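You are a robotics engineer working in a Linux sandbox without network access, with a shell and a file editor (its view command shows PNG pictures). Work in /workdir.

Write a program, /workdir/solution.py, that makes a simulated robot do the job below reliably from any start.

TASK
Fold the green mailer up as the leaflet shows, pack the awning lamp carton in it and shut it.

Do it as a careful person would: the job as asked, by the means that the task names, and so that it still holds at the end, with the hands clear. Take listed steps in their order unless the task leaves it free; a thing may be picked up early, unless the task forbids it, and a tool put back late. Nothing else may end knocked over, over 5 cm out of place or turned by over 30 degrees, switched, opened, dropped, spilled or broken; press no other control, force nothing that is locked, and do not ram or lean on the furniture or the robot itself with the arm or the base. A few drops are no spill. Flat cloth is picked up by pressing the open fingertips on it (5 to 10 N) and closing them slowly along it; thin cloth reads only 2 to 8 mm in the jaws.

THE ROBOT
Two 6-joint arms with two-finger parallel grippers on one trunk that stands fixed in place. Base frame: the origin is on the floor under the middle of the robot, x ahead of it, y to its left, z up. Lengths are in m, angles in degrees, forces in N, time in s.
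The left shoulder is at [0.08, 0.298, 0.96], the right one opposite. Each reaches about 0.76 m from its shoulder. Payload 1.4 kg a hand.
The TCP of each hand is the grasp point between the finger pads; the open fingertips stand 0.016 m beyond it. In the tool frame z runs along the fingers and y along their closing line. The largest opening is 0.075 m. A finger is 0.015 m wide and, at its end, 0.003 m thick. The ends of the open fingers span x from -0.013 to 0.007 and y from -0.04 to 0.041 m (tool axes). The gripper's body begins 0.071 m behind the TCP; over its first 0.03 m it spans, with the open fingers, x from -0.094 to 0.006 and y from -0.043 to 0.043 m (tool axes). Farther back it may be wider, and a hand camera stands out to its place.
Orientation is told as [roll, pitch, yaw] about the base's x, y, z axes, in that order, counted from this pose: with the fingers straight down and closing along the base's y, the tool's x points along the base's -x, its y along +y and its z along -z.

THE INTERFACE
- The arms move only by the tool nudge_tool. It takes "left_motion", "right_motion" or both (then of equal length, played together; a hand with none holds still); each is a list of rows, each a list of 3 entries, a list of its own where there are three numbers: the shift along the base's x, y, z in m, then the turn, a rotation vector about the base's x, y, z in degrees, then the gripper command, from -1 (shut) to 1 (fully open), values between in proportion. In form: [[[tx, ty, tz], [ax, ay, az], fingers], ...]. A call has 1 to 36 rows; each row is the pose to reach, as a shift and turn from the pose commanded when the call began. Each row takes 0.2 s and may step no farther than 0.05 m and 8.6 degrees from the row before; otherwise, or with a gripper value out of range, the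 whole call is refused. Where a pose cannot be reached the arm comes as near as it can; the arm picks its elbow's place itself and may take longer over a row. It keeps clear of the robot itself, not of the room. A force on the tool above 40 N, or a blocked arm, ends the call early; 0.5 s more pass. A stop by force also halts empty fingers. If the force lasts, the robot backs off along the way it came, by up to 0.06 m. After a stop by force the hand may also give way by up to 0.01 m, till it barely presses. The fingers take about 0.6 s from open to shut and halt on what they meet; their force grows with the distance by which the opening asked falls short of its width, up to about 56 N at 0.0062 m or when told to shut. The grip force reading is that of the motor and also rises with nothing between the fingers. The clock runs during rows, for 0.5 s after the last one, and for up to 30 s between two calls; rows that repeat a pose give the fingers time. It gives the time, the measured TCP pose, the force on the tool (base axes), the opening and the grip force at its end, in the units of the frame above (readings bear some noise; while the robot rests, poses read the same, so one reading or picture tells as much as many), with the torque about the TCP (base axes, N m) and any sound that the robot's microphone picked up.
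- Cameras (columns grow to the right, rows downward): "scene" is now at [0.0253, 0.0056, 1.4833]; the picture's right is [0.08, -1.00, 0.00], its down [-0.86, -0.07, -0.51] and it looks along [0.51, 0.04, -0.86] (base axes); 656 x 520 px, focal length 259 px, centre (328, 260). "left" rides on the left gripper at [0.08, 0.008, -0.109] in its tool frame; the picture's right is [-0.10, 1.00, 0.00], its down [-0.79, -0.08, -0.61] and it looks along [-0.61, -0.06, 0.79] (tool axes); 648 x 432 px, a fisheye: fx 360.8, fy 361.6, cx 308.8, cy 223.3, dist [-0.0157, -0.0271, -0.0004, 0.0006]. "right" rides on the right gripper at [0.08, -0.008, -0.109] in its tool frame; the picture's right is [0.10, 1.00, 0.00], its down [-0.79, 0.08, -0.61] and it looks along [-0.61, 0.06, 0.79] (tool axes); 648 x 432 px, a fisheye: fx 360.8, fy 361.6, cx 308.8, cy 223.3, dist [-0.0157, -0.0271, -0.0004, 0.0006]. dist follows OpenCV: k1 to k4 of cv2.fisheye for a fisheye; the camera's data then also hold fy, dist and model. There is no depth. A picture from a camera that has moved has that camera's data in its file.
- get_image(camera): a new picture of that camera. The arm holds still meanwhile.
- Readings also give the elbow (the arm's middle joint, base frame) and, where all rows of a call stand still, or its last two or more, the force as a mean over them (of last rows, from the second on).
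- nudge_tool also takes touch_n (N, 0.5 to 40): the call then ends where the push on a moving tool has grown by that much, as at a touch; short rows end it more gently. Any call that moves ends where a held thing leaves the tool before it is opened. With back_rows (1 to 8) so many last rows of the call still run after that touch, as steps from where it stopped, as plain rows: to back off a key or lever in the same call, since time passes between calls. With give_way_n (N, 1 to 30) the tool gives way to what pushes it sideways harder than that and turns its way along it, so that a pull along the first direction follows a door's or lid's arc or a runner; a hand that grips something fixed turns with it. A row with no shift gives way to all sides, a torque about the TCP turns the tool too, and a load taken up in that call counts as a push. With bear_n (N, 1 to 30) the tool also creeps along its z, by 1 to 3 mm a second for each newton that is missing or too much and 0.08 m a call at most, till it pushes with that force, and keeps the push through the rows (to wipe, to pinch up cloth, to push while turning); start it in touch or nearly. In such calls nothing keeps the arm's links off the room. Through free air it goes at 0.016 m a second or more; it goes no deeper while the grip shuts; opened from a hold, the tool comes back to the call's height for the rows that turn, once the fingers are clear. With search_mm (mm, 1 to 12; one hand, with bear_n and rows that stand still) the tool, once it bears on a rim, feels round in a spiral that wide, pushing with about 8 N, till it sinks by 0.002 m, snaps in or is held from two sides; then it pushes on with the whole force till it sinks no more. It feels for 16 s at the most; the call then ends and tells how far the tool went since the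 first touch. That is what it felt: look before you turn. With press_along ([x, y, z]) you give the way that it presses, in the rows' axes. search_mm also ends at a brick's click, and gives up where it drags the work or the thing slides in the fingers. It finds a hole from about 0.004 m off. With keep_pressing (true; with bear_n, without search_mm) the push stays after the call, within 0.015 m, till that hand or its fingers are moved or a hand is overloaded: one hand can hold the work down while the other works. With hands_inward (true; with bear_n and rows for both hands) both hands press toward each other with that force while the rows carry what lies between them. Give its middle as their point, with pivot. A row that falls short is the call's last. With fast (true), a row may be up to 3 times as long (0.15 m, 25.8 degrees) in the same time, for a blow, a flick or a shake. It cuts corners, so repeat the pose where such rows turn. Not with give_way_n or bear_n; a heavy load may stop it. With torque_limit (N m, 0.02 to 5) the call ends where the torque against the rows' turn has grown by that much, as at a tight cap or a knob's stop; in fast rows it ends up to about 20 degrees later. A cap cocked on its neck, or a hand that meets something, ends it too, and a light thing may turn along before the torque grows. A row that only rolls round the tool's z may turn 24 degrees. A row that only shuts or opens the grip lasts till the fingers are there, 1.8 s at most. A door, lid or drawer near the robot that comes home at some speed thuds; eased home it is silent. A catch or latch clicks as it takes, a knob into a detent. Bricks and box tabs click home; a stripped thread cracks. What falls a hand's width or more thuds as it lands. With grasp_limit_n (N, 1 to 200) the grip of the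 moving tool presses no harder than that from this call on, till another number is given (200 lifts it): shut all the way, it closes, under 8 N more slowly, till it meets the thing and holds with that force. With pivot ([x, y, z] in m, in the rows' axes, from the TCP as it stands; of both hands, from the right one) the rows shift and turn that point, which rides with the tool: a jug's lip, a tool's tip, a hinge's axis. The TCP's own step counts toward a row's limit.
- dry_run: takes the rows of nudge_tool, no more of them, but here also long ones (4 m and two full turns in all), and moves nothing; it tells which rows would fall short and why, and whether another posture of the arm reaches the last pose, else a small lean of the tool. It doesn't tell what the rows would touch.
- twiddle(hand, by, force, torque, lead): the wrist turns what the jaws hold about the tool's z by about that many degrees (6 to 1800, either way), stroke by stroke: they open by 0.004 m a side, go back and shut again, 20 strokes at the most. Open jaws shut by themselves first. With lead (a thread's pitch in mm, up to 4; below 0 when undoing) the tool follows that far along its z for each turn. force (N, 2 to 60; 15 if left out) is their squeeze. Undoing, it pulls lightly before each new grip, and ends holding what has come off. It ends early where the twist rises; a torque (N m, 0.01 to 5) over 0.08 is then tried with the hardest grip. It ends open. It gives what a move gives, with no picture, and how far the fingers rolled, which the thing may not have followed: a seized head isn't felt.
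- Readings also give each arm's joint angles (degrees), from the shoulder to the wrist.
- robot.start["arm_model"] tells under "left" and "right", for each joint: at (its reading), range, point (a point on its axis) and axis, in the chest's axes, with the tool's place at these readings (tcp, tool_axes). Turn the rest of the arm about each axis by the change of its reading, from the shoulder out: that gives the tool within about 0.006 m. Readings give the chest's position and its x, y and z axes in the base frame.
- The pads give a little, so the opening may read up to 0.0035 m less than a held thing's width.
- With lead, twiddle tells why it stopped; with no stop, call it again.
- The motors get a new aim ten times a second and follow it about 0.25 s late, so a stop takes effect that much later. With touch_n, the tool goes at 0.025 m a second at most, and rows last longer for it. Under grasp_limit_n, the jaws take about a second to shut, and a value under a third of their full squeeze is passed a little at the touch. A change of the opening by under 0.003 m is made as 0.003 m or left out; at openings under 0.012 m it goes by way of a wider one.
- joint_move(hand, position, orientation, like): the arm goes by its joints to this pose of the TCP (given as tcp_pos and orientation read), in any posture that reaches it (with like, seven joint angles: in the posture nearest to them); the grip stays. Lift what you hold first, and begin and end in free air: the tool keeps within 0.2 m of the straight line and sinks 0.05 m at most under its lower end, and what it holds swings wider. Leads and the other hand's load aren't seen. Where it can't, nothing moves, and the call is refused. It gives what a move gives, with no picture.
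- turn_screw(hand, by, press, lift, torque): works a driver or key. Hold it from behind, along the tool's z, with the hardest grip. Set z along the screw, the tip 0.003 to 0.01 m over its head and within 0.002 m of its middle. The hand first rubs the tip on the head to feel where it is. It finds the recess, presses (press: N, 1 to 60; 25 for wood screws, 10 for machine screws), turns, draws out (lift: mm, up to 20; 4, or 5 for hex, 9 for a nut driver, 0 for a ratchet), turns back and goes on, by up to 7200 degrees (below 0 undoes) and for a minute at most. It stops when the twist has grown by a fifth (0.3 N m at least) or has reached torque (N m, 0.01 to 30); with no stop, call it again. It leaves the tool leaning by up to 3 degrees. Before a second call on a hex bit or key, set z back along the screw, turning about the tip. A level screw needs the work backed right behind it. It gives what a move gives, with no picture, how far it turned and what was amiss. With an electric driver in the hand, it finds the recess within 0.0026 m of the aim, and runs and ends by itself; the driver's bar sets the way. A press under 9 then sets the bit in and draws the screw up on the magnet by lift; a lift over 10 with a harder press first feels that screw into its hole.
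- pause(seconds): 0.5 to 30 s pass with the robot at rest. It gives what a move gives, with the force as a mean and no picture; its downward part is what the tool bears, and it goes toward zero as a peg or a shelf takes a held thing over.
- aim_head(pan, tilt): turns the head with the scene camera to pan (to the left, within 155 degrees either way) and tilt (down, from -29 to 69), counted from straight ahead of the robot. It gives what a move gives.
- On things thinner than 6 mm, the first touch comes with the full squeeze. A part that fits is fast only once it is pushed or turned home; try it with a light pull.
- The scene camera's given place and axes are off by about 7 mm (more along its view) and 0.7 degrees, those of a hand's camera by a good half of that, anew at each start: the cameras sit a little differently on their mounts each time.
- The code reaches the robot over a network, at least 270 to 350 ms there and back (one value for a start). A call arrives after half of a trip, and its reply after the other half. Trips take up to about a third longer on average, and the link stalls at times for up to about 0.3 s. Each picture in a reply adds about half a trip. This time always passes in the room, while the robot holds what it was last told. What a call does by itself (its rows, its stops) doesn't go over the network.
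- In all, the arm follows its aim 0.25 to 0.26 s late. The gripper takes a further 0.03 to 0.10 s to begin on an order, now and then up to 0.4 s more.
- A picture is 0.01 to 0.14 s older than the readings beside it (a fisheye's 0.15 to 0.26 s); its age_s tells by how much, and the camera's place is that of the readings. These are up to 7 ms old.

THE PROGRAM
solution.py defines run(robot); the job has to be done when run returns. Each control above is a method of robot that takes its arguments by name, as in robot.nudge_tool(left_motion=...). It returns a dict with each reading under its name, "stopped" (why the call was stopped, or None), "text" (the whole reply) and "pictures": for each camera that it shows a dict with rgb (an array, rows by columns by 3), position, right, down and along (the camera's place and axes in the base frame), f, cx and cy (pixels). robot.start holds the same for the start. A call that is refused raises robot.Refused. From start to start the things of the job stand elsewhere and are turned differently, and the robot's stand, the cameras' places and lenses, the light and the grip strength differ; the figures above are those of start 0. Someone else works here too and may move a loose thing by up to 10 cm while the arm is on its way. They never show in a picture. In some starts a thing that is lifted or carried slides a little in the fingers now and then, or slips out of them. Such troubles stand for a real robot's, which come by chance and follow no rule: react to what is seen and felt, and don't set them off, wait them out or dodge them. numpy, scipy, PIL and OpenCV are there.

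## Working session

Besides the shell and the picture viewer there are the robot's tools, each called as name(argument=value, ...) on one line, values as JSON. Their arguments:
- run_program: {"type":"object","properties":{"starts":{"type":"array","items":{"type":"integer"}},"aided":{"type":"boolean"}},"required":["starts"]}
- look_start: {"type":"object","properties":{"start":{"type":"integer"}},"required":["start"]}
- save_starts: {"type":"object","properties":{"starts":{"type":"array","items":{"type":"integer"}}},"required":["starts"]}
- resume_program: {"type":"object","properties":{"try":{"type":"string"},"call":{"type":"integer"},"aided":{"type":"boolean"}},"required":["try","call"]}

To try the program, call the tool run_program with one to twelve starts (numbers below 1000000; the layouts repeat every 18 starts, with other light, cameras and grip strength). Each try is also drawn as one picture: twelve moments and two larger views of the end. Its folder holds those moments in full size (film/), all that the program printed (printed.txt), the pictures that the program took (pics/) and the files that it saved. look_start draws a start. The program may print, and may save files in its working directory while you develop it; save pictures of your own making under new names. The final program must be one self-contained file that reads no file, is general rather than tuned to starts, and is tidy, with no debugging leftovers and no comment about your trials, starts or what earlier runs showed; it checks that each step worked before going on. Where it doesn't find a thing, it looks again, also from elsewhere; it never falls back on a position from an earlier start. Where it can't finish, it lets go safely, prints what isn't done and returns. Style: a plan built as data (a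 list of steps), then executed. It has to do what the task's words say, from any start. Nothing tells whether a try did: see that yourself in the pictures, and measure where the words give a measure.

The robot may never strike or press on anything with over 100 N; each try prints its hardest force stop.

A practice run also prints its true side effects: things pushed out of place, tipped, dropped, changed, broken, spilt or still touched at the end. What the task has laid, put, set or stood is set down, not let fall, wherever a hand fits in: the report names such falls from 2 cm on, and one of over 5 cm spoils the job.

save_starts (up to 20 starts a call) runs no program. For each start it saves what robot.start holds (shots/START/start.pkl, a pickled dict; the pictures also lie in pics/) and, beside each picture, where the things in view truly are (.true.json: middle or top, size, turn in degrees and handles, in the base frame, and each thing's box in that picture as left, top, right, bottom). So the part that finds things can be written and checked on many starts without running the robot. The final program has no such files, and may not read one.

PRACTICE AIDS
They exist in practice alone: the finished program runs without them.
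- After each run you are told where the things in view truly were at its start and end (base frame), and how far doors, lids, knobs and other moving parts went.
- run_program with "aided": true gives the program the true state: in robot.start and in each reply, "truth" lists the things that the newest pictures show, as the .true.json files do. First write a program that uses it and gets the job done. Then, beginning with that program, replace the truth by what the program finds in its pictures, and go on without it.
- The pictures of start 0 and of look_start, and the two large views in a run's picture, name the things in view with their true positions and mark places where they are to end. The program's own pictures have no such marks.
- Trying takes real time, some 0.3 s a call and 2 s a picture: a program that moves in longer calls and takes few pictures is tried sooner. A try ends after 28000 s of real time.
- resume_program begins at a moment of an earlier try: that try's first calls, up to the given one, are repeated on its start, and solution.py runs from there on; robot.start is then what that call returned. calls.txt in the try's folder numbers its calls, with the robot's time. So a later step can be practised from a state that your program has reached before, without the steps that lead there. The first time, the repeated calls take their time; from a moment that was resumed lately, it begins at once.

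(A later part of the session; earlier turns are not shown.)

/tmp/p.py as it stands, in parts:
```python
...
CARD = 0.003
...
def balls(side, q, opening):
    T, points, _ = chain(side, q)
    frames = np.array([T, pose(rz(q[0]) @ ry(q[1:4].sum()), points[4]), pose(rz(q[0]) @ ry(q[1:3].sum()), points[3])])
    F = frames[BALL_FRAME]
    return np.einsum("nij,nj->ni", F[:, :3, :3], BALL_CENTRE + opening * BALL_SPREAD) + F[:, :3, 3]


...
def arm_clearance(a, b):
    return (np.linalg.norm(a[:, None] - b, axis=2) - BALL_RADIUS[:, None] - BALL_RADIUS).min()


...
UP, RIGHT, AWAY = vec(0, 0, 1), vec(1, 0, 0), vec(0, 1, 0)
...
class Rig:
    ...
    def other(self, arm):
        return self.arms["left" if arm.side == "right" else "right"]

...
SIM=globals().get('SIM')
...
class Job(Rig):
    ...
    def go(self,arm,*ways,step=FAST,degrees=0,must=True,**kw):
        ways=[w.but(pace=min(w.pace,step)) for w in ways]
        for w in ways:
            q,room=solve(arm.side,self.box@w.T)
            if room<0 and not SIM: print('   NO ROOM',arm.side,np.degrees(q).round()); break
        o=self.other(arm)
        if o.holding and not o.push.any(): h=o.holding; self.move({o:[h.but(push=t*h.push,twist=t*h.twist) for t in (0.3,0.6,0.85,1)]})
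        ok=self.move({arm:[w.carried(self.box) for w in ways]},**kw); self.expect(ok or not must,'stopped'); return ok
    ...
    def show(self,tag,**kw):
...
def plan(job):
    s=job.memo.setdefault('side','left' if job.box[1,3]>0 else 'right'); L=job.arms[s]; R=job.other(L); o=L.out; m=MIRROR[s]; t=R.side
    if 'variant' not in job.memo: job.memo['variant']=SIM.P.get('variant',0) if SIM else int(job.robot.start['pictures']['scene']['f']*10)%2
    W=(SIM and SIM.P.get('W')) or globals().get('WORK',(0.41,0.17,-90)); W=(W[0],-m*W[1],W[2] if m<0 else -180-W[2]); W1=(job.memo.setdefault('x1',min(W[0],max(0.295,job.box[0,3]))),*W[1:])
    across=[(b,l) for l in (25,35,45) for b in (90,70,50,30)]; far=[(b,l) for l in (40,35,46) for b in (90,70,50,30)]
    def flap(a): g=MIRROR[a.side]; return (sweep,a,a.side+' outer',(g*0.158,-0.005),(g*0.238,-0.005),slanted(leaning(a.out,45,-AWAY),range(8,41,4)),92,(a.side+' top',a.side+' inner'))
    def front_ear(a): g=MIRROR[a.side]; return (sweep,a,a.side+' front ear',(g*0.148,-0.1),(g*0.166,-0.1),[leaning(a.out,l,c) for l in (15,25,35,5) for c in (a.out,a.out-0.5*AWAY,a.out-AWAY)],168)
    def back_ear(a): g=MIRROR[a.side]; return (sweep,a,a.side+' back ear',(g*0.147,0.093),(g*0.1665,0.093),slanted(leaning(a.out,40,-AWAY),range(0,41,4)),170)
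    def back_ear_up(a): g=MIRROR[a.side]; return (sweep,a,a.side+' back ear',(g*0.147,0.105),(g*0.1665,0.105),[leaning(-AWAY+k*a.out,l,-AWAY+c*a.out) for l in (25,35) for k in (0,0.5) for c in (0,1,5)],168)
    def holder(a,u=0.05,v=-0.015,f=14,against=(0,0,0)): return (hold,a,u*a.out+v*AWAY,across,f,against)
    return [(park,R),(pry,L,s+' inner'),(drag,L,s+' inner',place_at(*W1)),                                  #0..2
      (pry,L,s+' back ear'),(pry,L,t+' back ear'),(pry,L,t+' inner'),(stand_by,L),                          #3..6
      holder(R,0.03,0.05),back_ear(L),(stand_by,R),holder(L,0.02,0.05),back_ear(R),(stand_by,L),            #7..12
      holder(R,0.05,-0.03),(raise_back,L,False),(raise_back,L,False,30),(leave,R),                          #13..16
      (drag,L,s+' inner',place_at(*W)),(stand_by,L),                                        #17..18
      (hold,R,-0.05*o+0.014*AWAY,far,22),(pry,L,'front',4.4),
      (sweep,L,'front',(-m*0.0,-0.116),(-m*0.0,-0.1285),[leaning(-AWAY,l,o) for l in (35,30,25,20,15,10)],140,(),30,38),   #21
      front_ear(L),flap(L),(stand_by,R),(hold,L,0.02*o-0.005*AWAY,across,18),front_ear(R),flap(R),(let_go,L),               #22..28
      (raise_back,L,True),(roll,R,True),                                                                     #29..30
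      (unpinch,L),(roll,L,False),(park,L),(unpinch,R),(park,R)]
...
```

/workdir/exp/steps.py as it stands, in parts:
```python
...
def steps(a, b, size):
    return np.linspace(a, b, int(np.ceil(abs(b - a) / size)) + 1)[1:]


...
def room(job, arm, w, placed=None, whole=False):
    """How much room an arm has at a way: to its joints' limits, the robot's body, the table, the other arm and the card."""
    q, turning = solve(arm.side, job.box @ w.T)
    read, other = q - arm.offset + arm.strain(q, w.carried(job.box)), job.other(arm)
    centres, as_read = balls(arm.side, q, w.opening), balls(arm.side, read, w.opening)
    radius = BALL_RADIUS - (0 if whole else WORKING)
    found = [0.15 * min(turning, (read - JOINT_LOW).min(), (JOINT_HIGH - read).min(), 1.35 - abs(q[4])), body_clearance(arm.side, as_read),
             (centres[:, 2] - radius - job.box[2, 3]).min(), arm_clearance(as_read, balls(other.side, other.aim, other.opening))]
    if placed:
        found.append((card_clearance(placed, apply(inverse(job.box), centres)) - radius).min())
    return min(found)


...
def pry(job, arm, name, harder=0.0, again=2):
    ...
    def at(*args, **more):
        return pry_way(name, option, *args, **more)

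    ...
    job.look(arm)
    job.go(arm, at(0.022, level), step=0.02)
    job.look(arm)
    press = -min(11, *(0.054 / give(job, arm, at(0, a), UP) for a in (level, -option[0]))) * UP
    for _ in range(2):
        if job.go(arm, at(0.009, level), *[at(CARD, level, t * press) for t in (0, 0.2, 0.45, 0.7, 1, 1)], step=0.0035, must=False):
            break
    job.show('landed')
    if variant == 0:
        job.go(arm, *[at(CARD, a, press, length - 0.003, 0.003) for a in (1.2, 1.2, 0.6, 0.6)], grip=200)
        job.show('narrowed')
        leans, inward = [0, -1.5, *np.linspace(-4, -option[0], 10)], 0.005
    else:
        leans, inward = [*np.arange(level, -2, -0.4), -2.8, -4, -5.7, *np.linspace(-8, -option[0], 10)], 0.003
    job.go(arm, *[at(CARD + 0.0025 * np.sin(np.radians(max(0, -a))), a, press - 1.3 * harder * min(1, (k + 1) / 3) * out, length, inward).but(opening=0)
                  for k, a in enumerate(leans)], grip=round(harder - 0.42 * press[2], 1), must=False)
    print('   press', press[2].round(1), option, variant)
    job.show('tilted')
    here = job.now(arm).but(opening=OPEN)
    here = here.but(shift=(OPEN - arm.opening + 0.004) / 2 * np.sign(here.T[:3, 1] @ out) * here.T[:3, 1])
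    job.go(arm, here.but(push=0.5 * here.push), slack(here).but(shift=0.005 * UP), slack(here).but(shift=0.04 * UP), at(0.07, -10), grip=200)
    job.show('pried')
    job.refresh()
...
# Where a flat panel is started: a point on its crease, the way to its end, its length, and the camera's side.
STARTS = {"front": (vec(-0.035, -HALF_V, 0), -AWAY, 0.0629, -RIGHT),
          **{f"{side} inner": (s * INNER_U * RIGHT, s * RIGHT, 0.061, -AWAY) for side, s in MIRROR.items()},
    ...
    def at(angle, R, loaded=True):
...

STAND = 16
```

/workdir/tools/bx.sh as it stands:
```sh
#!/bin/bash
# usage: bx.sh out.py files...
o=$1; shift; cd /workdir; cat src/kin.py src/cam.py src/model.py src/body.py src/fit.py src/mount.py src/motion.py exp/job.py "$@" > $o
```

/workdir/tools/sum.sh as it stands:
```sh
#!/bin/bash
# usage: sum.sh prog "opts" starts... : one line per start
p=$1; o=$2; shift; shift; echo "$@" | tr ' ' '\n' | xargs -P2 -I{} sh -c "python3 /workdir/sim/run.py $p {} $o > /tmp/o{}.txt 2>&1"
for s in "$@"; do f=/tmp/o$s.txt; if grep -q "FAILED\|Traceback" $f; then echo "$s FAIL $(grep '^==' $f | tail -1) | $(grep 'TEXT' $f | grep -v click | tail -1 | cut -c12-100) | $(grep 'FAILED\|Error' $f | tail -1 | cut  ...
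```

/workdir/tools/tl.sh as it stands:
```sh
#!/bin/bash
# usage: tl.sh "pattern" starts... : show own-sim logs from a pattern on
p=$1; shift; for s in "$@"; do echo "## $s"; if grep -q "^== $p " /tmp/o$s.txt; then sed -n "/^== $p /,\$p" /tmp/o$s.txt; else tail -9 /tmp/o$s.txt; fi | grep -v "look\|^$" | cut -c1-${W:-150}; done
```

View /workdir/out/cut.png

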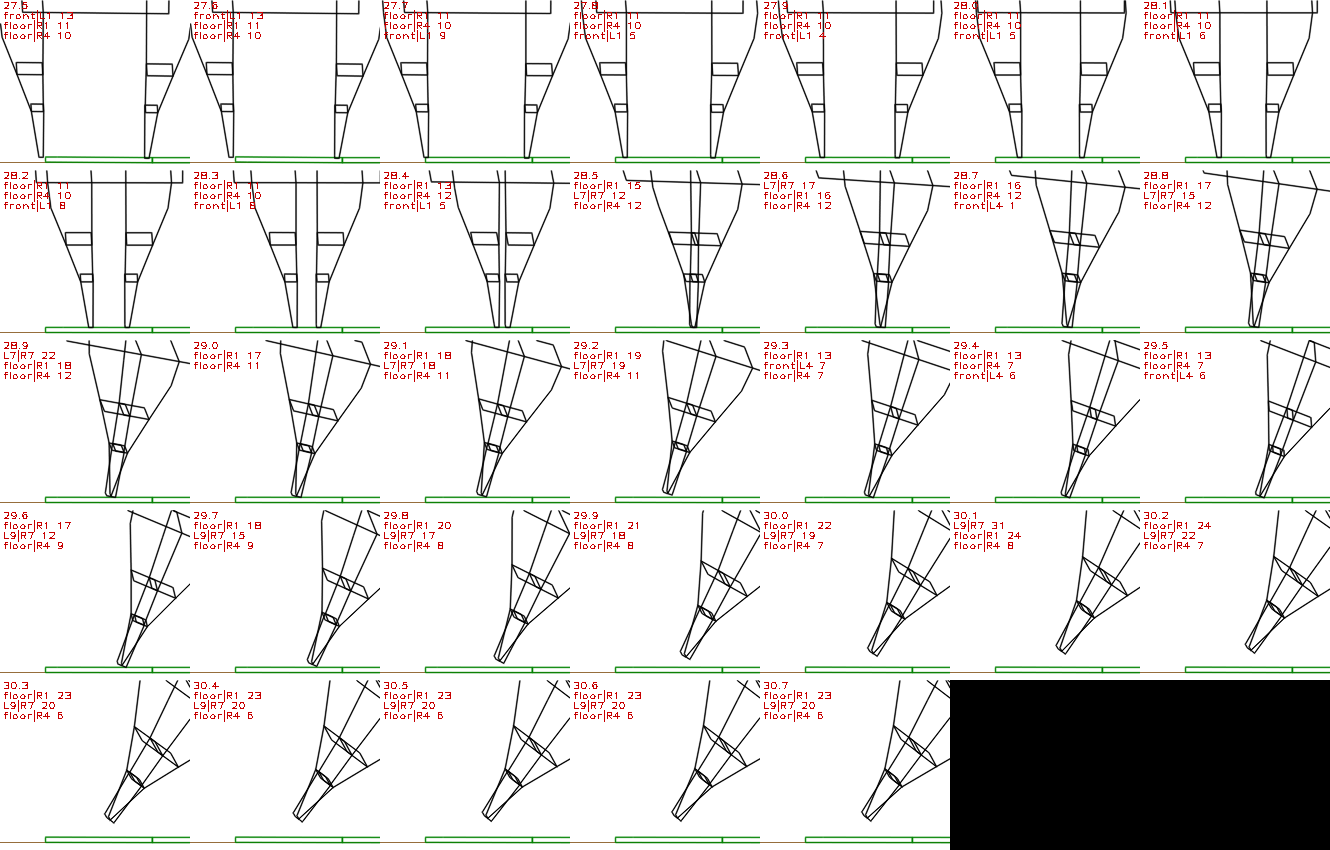

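```bash
cd /workdir; python3 - <<'P'
s=open('exp/steps.py').read()
s=s.replace('''arm_clearance(as_read, balls(other.side, other.aim, other.opening))]''','''arm_clearance(as_read, balls(other.side, other.aim, other.opening)),
             arm_clearance(centres, balls(other.side, other.joints + other.offset, other.opening))]''')
s=s.replace('''    if variant == 0:
        job.go(arm, *[at(CARD, a, press, length - 0.003, 0.003) for a in (1.2, 1.2, 0.6, 0.6)], grip=200)
''','''    if harder:
        job.go(arm, *[at(CARD, PP['lean'], press - PP['pre'] * t * out, length - PP['narrow'], 0.003) for t in (0.5, 1, 1, 1)], grip=200)
        job.show('narrowed')
        leans, inward = [PP['lean'], PP['lean'], 0, -1.5, *np.linspace(-4, -option[0], 10)], 0.005
    elif variant == 0:
        job.go(arm, *[at(CARD, a, press, length - 0.003, 0.003) for a in (1.2, 1.2, 0.6, 0.6)], grip=200)
''')
s=s.replace("press - 1.3 * harder * min(1, (k + 1) / 3) * out","press - PP['push'] * harder * out")
s=s.replace("STAND = 16","STAND = 16\nPP = dict(lean=3, pre=3, narrow=0.003, push=1.2)\nPP.update(SIM.P.get('pp', {}) if SIM else {})")
open('exp/steps.py','w').write(s)
s=open('exp/m6.py').read()
s=s.replace("(hold,R,-0.05*o+0.014*AWAY,far,22),(pry,L,'front',4.4),","(hold,R,-0.075*o+0.014*AWAY,far,22),(pry,L,'front',PP.get('harder',4.4),PP.get('again',2)),")
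open('exp/m6.py','w').write(s)
P
tools/bx.sh /tmp/p.py exp/steps.py exp/m6.py
cat > tools/many.sh <<'P'
#!/bin/bash
# usage: many.sh prog "opts" pattern starts... : matching log lines, shortened, on one line
p=$1; o=$2; g=$3; shift; shift; shift; /workdir/tools/sum.sh $p "film=0 $o" "$@" > /tmp/sum.txt
echo "$o: ok $(grep -c ' ok ' /tmp/sum.txt)/$# | $(for s in "$@"; do grep -o -m1 "$g" /tmp/o$s.txt | sed 's/.* //' | tr '\n' ' ' ; echo -n ';'; done)"
P
chmod +x tools/many.sh
for pp in "dict(again=0)" "dict(again=0,lean=4.5)" "dict(again=0,push=0.8)" "dict(again=0,narrow=0.008)"; do tools/many.sh /tmp/p.py "mu_f=0.5 k=1 range=[19,21] place=[.41,.17,-90] st=f pp=$pp" "tilted.*front=[0-9]*" 0 3 4 7 9 12 13 17; done; tools/tl.sh 19 7 0
```

```text
mu_f=0.5 k=1 range=[19,21] place=[.41,.17,-90] st=f pp=dict(again=0): ok 3/8 | front=43 ;front=42 ;front=41 ;;front=43 ;;front=40 ;front=43 ;
mu_f=0.5 k=1 range=[19,21] place=[.41,.17,-90] st=f pp=dict(again=0,lean=4.5): ok 3/8 | front=43 ;front=42 ;front=41 ;;front=43 ;;front=40 ;front=43 ;
mu_f=0.5 k=1 range=[19,21] place=[.41,.17,-90] st=f pp=dict(again=0,push=0.8): ok 3/8 | front=43 ;front=42 ;front=41 ;;front=43 ;;front=40 ;front=43 ;
mu_f=0.5 k=1 range=[19,21] place=[.41,.17,-90] st=f pp=dict(again=0,narrow=0.008): ok 3/8 | front=43 ;front=42 ;front=41 ;;front=43 ;;front=40 ;front=43 ;
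## 7
== 19 hold right 
   option 2 of 12 0.022
[6] holds 16s @410,170,-90 r[48,13,7]w0 back=39 LBE=90 LI=20 RBE=91 RI=16
== 20 pry left front
   option 2 of 22 0.016
[11] landed 26s @411,170,-90 l[-35,-101,3]w75 r[48,13,7]w0 
[12] narrowed 27s @411,171,-90 l[-34,-101,4]w60 r[48,12,7]w0 
   press -11.0 (38, 8) 0
[13] tilted 31s @415,169,-89 l[-51,-93,16]w0 r[51,16,7]w0 
[14] pried 33s @416,168,-88 l[-40,-101,78]w75 r[51,15,7]w0 
   option 3 of 22 0.014
[19] landed 40s @415,168,-88 l[-35,-98,4]w75 r[51,15,7]w0 
   press -11.0 (38, 12) 1
[20] tilted 46s @415,169,-88 l[-47,-72,6]w0 r[55,18,7]w0 
[21] pried 49s @416,169,-88 l[-35,-97,78]w75 r[55,17,7]w0 back=42
   option 3 of 22 0.014
[26] landed 56s @415,169,-87 l[-35,-98,4]w75 r[55,17,7]w0 
[27] narrowed 58s @415,170,-88 l[-36,-99,4]w60 r[55,17,7]w0 
   press -11.0 (38, 12) 0
[28] tilted 61s @415,170,-88 l[-46,-73,6]w0 r[57,20,7]w0 
[29] pried 64s @415,169,-87 l[-35,-97,78]w75 r[57,19,7]w0 lid=-3 RW=-3
[29] FAILED pry 64s @415,169,-87 l[-35,-97,78]w75 r[57,19,7]w0 
sim 64 real 8 {'k': 1, 'mu_f': 0.5, 'mu_c': 0.48, 'sett': 0.58}
## 0
== 19 pry left front
   press -14.0
[90] tilted 233s @394,174,-92 l[-35,-90,24]w60 front=43
[91] pried 236s @397,175,-92 l[-85,-104,77]w75 front=15
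== 20 stand_by left 
== 21 hold right 
   option 1 of 12 0.014
[95] holds 248s @397,175,-92 l[-240,-38,152]w75 r[70,13,7]w0 
== 22 sweep left front
   option 2 of 6 0.015
[98] started 256s @399,176,-92 l[22,-120,13]w0 r[70,14,7]w0 front=25
   settle 2.6 mm 5.7 + 3.0 N
[100] swept 262s @403,175,-92 l[23,-36,32]w0 r[69,10,7]w0 front=142 lid=-3 LFE=-8 RFE=-8
[102] left 295s @404,175,-92 l[12,-111,138]w0 r[68,10,7]w0 front=86 back=30 LFE=-2 RFE=-2
== 23 sweep left left front ear
[105] started 302s @404,175,-92 l[-150,-69,35]w0 r[68,10,7]w0 LFE=9
[106] swept 307s @404,175,-92 l[-70,-58,35]w0 r[68,10,7]w0 front=75 LFE=163 LT=-0
[107] left 310s @404,175,-92 l[-141,-30,137]w0 r[68,10,7]w0 front=81 LFE=88
== 24 stand_by right 
== 25 hold left 
[112] holds 322s @404,175,-92 l[-19,-6,6]w0 r[240,-40,152]w75 
== 26 sweep right right front ear
   option 6 of 12 0.021
[115] started 331s @402,174,-91 l[-20,-6,6]w0 r[148,-68,36]w0 front=87 RFE=9
[116] swept 336s @400,176,-92 l[-19,-6,6]w0 r[70,-57,35]w0 front=74 RFE=160
[117] left 339s @399,176,-92 l[-19,-6,6]w0 r[146,-25,134]w0 front=82 RFE=87
== 27 let_go left 
== 28 raise_back left 
   option 3 of 15 0.008
   stroke (90, 88, 36)
[121] pinched 350s @398,176,-93 l[-105,71,45]w2 r[146,-24,134]w0 
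[123] stands 356s @403,174,-98 tilt(3, 3) l[-102,31,33]w2 r[146,-14,134]w0 front=86 back=89 LFE=85 LBE=95 LI=19
== 29 sweep right right outer
   option 1 of 9 -0.003
[126] started 367s @414,158,-88 l[-109,33,26]w2 r[196,-27,12]w0 back=92 lid=0 LFE=73 LBE=83 RO=4 RT=16 RI=34
   settle 7.0 mm 2.3 + 1.9 N
[128] swept 371s @417,164,-86 l[-109,34,26]w2 r[115,-29,47]w0 RFE=90 RO=88 RT=0 RI=19
[129] left 374s @422,155,-83 l[-111,34,26]w2 r[182,-58,101]w0 LBE=79 RFE=85 RO=44 RT=5
== 30 roll right 
   option 5 of 8 0.015
   travel spare 0.0 [np.float64(-0.003), np.float64(0.035)]
   settle 5.9 mm 2.3 + 1.8 N
[133] over 383s @437,155,-76 l[-115,35,25]w2 r[85,-28,61]w58 LBE=73 RFE=90 RO=90 RT=45 RI=43
[134] half 386s @437,155,-76 l[-114,35,25]w2 r[90,-28,39]w44 RT=72 RI=59
   TEXT 135 click
[135] squeezed 389s @436,157,-77 l[-114,35,26]w2 r[105,-29,22]w10 front=89 RT=91 RI=90
== 31 unpinch left 
[137] let go 392s @442,161,-78 tilt(1, 1) l[-124,-22,81]w30 r[106,-29,23]w8 front=86 back=84 lid=-3 LFE=87 LBE=87
== 32 sweep left left back ear
   option 11 of 12 0.024
[140] started 399s @451,162,-80 tilt(2, 2) l[-100,21,46]w0 r[105,-30,23]w8 LBE=109
[141] swept 402s @456,161,-81 tilt(3, 3) l[-68,46,44]w0 r[105,-30,24]w8 LBE=157
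[142] left 405s @456,161,-80 tilt(3, 3) l[-141,-2,137]w0 r[105,-30,24]w8 LBE=92
== 33 sweep left left outer
   option 2 of 9 -0.003
[145] started 414s @460,160,-81 tilt(3, 3) l[-200,-7,10]w0 r[105,-30,24]w8 LT=14 LI=34
   settle 6.5 mm 2.3 + 2.0 N
[147] swept 419s @476,150,-84 tilt(4, 4) l[-123,-5,75]w0 r[105,-30,24]w8 LO=67 LT=63
[148] left 421s @473,151,-83 tilt(4, 4) l[-201,-41,98]w0 r[105,-30,24]w8 LO=28 LT=33 LI=22
== 34 roll left 
   option 3 of 8 0.014
   settle 2.9 mm 2.3 + 1.0 N
[152] over 430s @473,153,-83 tilt(4, 5) l[-85,-10,62]w58 r[105,-30,25]w8 LFE=91 LO=90 LT=52 LI=37
[153] half 432s @474,153,-83 tilt(4, 5) l[-90,-10,40]w43 r[105,-30,25]w8 LBE=89 LO=86 LT=74 LI=61
   TEXT 154 click
[154] squeezed 435s @475,153,-83 tilt(4, 5) l[-105,-10,22]w9 r[105,-30,25]w8 LO=90 LT=90 LI=91
[156] let go 439s @472,155,-82 tilt(4, 5) l[-98,-30,96]w30 r[105,-30,25]w8 
== 35 park left 
== 36 unpinch right 
[158] let go 443s @463,154,-84 r[97,-68,93]w30 lid=0
== 37 park right 
sim 447 real 57 {'k': 1.18, 'mu_f': 0.78, 'mu_c': 0.46, 'sett': 0.58}sh: -c: line 1: syntax error near unexpected token `('
sh: -c: line 1: `python3 /workdir/sim/run.py /tmp/p.py 3 film=0 mu_f=0.5 k=1 range=[19,21] place=[.41,.17,-90] st=f pp=dict(again=0) > /tmp/o3.txt 2>&1'
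sh: -c: line 1: syntax error near unexpected token `('
sh: -c: line 1: `python3 /workdir/sim/run.py /tmp/p.py 4 film=0 mu_f=0.5 k=1 range=[19,21] place=[.41,.17,-90] st=f pp=dict(again=0) > /tmp/o4.txt 2>&1'
sh: -c: line 1: syntax error near unexpected token `('
sh: -c: line 1: `python3 /workdir/sim/run.py /tmp/p.py 0 film=0 mu_f=0.5 k=1 range=[19,21] place=[.41,.17,-90] st=f pp=dict(again=0) > /tmp/o0.txt 2>&1'
sh: -c: line 1: syntax error near unexpected token `('
sh: -c: line 1: `python3 /workdir/sim/run.py /tmp/p.py 9 film=0 mu_f=0.5 k=1 range=[19,21] place=[.41,.17,-90] st=f pp=dict(again=0) > /tmp/o9.txt 2>&1'
sh: -c: line 1: syntax error near unexpected token `('
sh: -c: line 1: `python3 /workdir/sim/run.py /tmp/p.py 7 film=0 mu_f=0.5 k=1 range=[19,21] place=[.41,.17,-90] st=f pp=dict(again=0) > /tmp/o7.txt 2>&1'
sh: -c: line 1: syntax error near unexpected token `('
sh: -c: line 1: `python3 /workdir/sim/run.py /tmp/p.py 12 film=0 mu_f=0.5 k=1 range=[19,21] place=[.41,.17,-90] st=f pp=dict(again=0) > /tmp/o12.txt 2>&1'
sh: -c: line 1: syntax error near unexpected token `('
sh: -c: line 1: `python3 /workdir/sim/run.py /tmp/p.py 13 film=0 mu_f=0.5 k=1 range=[19,21] place=[.41,.17,-90] st=f pp=dict(again=0) > /tmp/o13.txt 2>&1'
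sh: -c: line 1: syntax error near unexpected token `('
sh: -c: line 1: `python3 /workdir/sim/run.py /tmp/p.py 17 film=0 mu_f=0.5 k=1 range=[19,21] place=[.41,.17,-90] st=f pp=dict(again=0) > /tmp/o17.txt 2>&1'
grep: /tmp/o12.txt: No such file or directory
grep: /tmp/o12.txt: No such file or directory
grep: /tmp/o12.txt: No such file or directory
grep: /tmp/o12.txt: No such file or directory
grep: /tmp/o12.txt: No such file or directory
sh: -c: line 1: syntax error near unexpected token `('
sh: -c: line 1: `python3 /workdir/sim/run.py /tmp/p.py 0 film=0 mu_f=0.5 k=1 range=[19,21] place=[.41,.17,-90] st=f pp=dict(again=0,lean=4.5) > /tmp/o0.txt 2>&1'
sh: -c: line 1: syntax error near unexpected token `('
sh: -c: line 1: `python3 /workdir/sim/run.py /tmp/p.py 3 film=0 mu_f=0.5 k=1 range=[19,21] place=[.41,.17,-90] st=f pp=dict(again=0,lean=4.5) > /tmp/o3.txt 2>&1'
sh: -c: line 1: syntax error near unexpected token `('
sh: -c: line 1: `python3 /workdir/sim/run.py /tmp/p.py 4 film=0 mu_f=0.5 k=1 range=[19,21] place=[.41,.17,-90] st=f pp=dict(again=0,lean=4.5) > /tmp/o4.txt 2>&1'
sh: -c: line 1: syntax error near unexpected token `('
sh: -c: line 1: `python3 /workdir/sim/run.py /tmp/p.py 7 film=0 mu_f=0.5 k=1 range=[19,21] place=[.41,.17,-90] st=f pp=dict(again=0,lean=4.5) > /tmp/o7.txt 2>&1'
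sh: -c: line 1: syntax error near unexpected token `('
sh: -c: line 1: `python3 /workdir/sim/run.py /tmp/p.py 9 film=0 mu_f=0.5 k=1 range=[19,21] place=[.41,.17,-90] st=f pp=dict(again=0,lean=4.5) > /tmp/o9.txt 2>&1'
sh: -c: line 1: syntax error near unexpected token `('
sh: -c: line 1: `python3 /workdir/sim/run.py /tmp/p.py 12 film=0 mu_f=0.5 k=1 range=[19,21] place=[.41,.17,-90] st=f pp=dict(again=0,lean=4.5) > /tmp/o12.txt 2>&1'
sh: -c: line 1: syntax error near unexpected token `('
sh: -c: line 1: `python3 /workdir/sim/run.py /tmp/p.py 13 film=0 mu_f=0.5 k=1 range=[19,21] place=[.41,.17,-90] st=f pp=dict(again=0,lean=4.5) > /tmp/o13.txt 2>&1'
sh: -c: line 1: syntax error near unexpected token `('
sh: -c: line 1: `python3 /workdir/sim/run.py /tmp/p.py 17 film=0 mu_f=0.5 k=1 range=[19,21] place=[.41,.17,-90] st=f pp=dict(again=0,lean=4.5) > /tmp/o17.txt 2>&1'
grep: /tmp/o12.txt: No such file or directory
grep: /tmp/o12.txt: No such file or directory
grep: /tmp/o12.txt: No such file or directory
grep: /tmp/o12.txt: No such file or directory
grep: /tmp/o12.txt: No such file or directory
sh: -c: line 1: syntax error near unexpected token `('
sh: -c: line 1: `python3 /workdir/sim/run.py /tmp/p.py 0 film=0 mu_f=0.5 k=1 range=[19,21] place=[.41,.17,-90] st=f pp=dict(again=0,push=0.8) > /tmp/o0.txt 2>&1'
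sh: -c: line 1: syntax error near unexpected token `('
sh: -c: line 1: `python3 /workdir/sim/run.py /tmp/p.py 3 film=0 mu_f=0.5 k=1 range=[19,21] place=[.41,.17,-90] st=f pp=dict(again=0,push=0.8) > /tmp/o3.txt 2>&1'
sh: -c: line 1: syntax error near unexpected token `('
sh: -c: line 1: `python3 /workdir/sim/run.py /tmp/p.py 4 film=0 mu_f=0.5 k=1 range=[19,21] place=[.41,.17,-90] st=f pp=dict(again=0,push=0.8) > /tmp/o4.txt 2>&1'
sh: -c: line 1: syntax error near unexpected token `('
sh: -c: line 1: `python3 /workdir/sim/run.py /tmp/p.py 7 film=0 mu_f=0.5 k=1 range=[19,21] place=[.41,.17,-90] st=f pp=dict(again=0,push=0.8) > /tmp/o7.txt 2>&1'
sh: -c: line 1: syntax error near unexpected token `('
sh: -c: line 1: `python3 /workdir/sim/run.py /tmp/p.py 9 film=0 mu_f=0.5 k=1 range=[19,21] place=[.41,.17,-90] st=f pp=dict(again=0,push=0.8) > /tmp/o9.txt 2>&1'
sh: -c: line 1: syntax error near unexpected token `('
sh: -c: line 1: `python3 /workdir/sim/run.py /tmp/p.py 12 film=0 mu_f=0.5 k=1 range=[19,21] place=[.41,.17,-90] st=f pp=dict(again=0,push=0.8) > /tmp/o12.txt 2>&1'
sh: -c: line 1: syntax error near unexpected token `('
sh: -c: line 1: `python3 /workdir/sim/run.py /tmp/p.py 13 film=0 mu_f=0.5 k=1 range=[19,21] place=[.41,.17,-90] st=f pp=dict(again=0,push=0.8) > /tmp/o13.txt 2>&1'
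sh: -c: line 1: syntax error near unexpected token `('
sh: -c: line 1: `python3 /workdir/sim/run.py /tmp/p.py 17 film=0 mu_f=0.5 k=1 range=[19,21] place=[.41,.17,-90] st=f pp=dict(again=0,push=0.8) > /tmp/o17.txt 2>&1'
grep: /tmp/o12.txt: No such file or directory
grep: /tmp/o12.txt: No such file or directory
grep: /tmp/o12.txt: No such file or directory
grep: /tmp/o12.txt: No such file or directory
grep: /tmp/o12.txt: No such file or directory
sh: -c: line 1: syntax error near unexpected token `('
sh: -c: line 1: `python3 /workdir/sim/run.py /tmp/p.py 0 film=0 mu_f=0.5 k=1 range=[19,21] place=[.41,.17,-90] st=f pp=dict(again=0,narrow=0.008) > /tmp/o0.txt 2>&1'
sh: -c: line 1: syntax error near unexpected token `('
sh: -c: line 1: `python3 /workdir/sim/run.py /tmp/p.py 3 film=0 mu_f=0.5 k=1 range=[19,21] place=[.41,.17,-90] st=f pp=dict(again=0,narrow=0.008) > /tmp/o3.txt 2>&1'
sh: -c: line 1: syntax error near unexpected token `('
sh: -c: line 1: `python3 /workdir/sim/run.py /tmp/p.py 4 film=0 mu_f=0.5 k=1 range=[19,21] place=[.41,.17,-90] st=f pp=dict(again=0,narrow=0.008) > /tmp/o4.txt 2>&1'
sh: -c: line 1: syntax error near unexpected token `('
sh: -c: line 1: `python3 /workdir/sim/run.py /tmp/p.py 7 film=0 mu_f=0.5 k=1 range=[19,21] place=[.41,.17,-90] st=f pp=dict(again=0,narrow=0.008) > /tmp/o7.txt 2>&1'
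sh: -c: line 1: syntax error near unexpected token `('
sh: -c: line 1: `python3 /workdir/sim/run.py /tmp/p.py 9 film=0 mu_f=0.5 k=1 range=[19,21] place=[.41,.17,-90] st=f pp=dict(again=0,narrow=0.008) > /tmp/o9.txt 2>&1'
sh: -c: line 1: syntax error near unexpected token `('
sh: -c: line 1: `python3 /workdir/sim/run.py /tmp/p.py 12 film=0 mu_f=0.5 k=1 range=[19,21] place=[.41,.17,-90] st=f pp=dict(again=0,narrow=0.008) > /tmp/o12.txt 2>&1'
sh: -c: line 1: syntax error near unexpected token `('
sh: -c: line 1: `python3 /workdir/sim/run.py /tmp/p.py 13 film=0 mu_f=0.5 k=1 range=[19,21] place=[.41,.17,-90] st=f pp=dict(again=0,narrow=0.008) > /tmp/o13.txt 2>&1'
sh: -c: line 1: syntax error near unexpected token `('
sh: -c: line 1: `python3 /workdir/sim/run.py /tmp/p.py 17 film=0 mu_f=0.5 k=1 range=[19,21] place=[.41,.17,-90] st=f pp=dict(again=0,narrow=0.008) > /tmp/o17.txt 2>&1'
grep: /tmp/o12.txt: No such file or directory
grep: /tmp/o12.txt: No such file or directory
grep: /tmp/o12.txt: No such file or directory
grep: /tmp/o12.txt: No such file or directory
grep: /tmp/o12.txt: No such file or directory
```

```bash
cd /workdir; sed -i 's|^p=$1; o=$2; shift; shift; echo|p=$1; o=$2; shift; shift; rm -f /tmp/o[0-9]*.txt; echo|' tools/sum.sh
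sed -i "s/^PP.update.*/PP.update({k[1:]: v for k, v in SIM.P.items() if k[0] == '_'} if SIM else {})/" exp/steps.py
sed -i 's|echo "$o: ok|echo "${o##*st=}: ok|' tools/many.sh
tools/bx.sh /tmp/p.py exp/steps.py exp/m6.py
for pp in "" "_lean=4.5" "_push=0.8" "_narrow=0.008"; do tools/many.sh /tmp/p.py "mu_f=0.5 k=1 range=[19,21] place=[.41,.17,-90] _again=0 st=f $pp" "tilted.*front=[0-9]*" 0 3 4 7 9 12 13 17 2>&1 | head -3; done; tools/tl.sh 19 7 0 | head -20
```

```text
f : ok 8/8 | front=40 ;front=40 ;front=40 ;front=40 ;front=40 ;front=40 ;front=40 ;front=40 ;
f _lean=4.5: ok 8/8 | front=41 ;front=41 ;front=41 ;front=41 ;front=41 ;front=41 ;front=41 ;front=42 ;
f _push=0.8: ok 8/8 | front=40 ;front=40 ;front=40 ;front=40 ;front=40 ;front=40 ;front=40 ;front=40 ;
f _narrow=0.008: ok 8/8 | front=41 ;front=40 ;front=41 ;front=40 ;front=41 ;front=40 ;front=40 ;front=41 ;
## 7
== 19 hold right 
   option 1 of 12 0.013
[6] holds 16s @410,170,-90 r[73,14,7]w0 back=39 LBE=90 LI=20 RBE=91 RI=16
== 20 pry left front
   option 5 of 22 0.012
[11] landed 26s @410,170,-90 l[-35,-98,5]w75 r[73,14,7]w0 
[12] narrowed 28s @410,170,-90 l[-34,-101,5]w56 r[74,14,7]w0 
   press -11.0 (38, 20) 0
[13] tilted 31s @409,171,-90 l[-34,-91,26]w56 r[74,16,7]w0 front=40
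[14] pried 34s @410,171,-90 l[-33,-97,79]w75 r[75,15,7]w0 front=19
sim 34 real 3 {'k': 1, 'mu_f': 0.5, 'mu_c': 0.48, 'sett': 0.58}
## 0
== 19 hold right 
   option 1 of 12 0.013
[6] holds 14s @410,170,-90 r[75,14,7]w0 back=39 LBE=90 LI=20 RBE=91 RI=16
== 20 pry left front
   option 5 of 22 0.012
[11] landed 24s @410,170,-90 l[-35,-98,4]w75 r[75,14,7]w0 
[12] narrowed 26s @410,171,-90 l[-35,-101,5]w56 r[75,15,7]w0 
```

```bash
cd /workdir; sed -i "s/PP = dict(lean=3, pre=3, narrow=0.003, push=1.2)/PP = dict(lean=3.5, pre=3, narrow=0.005, push=1.0)/; s/vec(-0.035, -HALF_V, 0)/vec(-0.06, -HALF_V, 0)/" exp/steps.py; sed -i 's/(hold,R,-0.075\*o/(hold,R,-0.05*o/; s/(-m\*0.0,-0.116),(-m\*0.0,-0.1285)/(-m*0.01,-0.116),(-m*0.01,-0.1285)/' exp/m6.py
tools/bx.sh /tmp/p.py exp/steps.py exp/m6.py
tools/many.sh /tmp/p.py "mu_f=0.5 k=1 range=[19,31] place=[.41,.17,-90] _again=0 st=f" "tilted.*front=[0-9]*" 0 3 4 7 9 12 13 17 2>&1 | head -3; cut -c1-200 /tmp/sum.txt
```

```text
f: ok 2/8 | front=40 ;front=40 ;front=41 ;front=40 ;front=40 ;front=40 ;front=40 ;front=41 ;
0 FAIL == 29 raise_back left  |  | [62] FAILED pinch 177s @401,172,-83 l[-103,60,44]w0 r[225,-12,154]w0 
3 FAIL == 30 roll right  |  | [70] FAILED roll 196s @409,185,-88 l[-105,34,20]w2 r[89,-10,75]w0 
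4 ok clicks=1  sim 196 r
7 ok clicks=1  sim 201 r
9 FAIL == 30 roll right  |  | [68] FAILED roll 194s @439,167,-71 l[-121,30,19]w2 r[97,2,71]w0 
12 FAIL == 30 roll right  |  | [68] FAILED roll 195s @503,150,-47 l[-143,27,12]w2 r[16,-123,10]w0 
13 FAIL == 30 roll right  |  | [70] FAILED roll 197s @389,191,-87 l[-102,33,22]w2 r[93,-4,74]w0 
17 FAIL == 30 roll right  |  | [70] FAILED roll 196s @450,163,-64 tilt(1, 1) l[-131,24,9]w2 r[121,6,47]w33 
```

```bash
cd /workdir; tools/bx.sh solution.py exp/steps.py exp/m6.py; echo "PICS=('scene',); RANGE=(0,31)" >> solution.py
```

```text
(no output)
```

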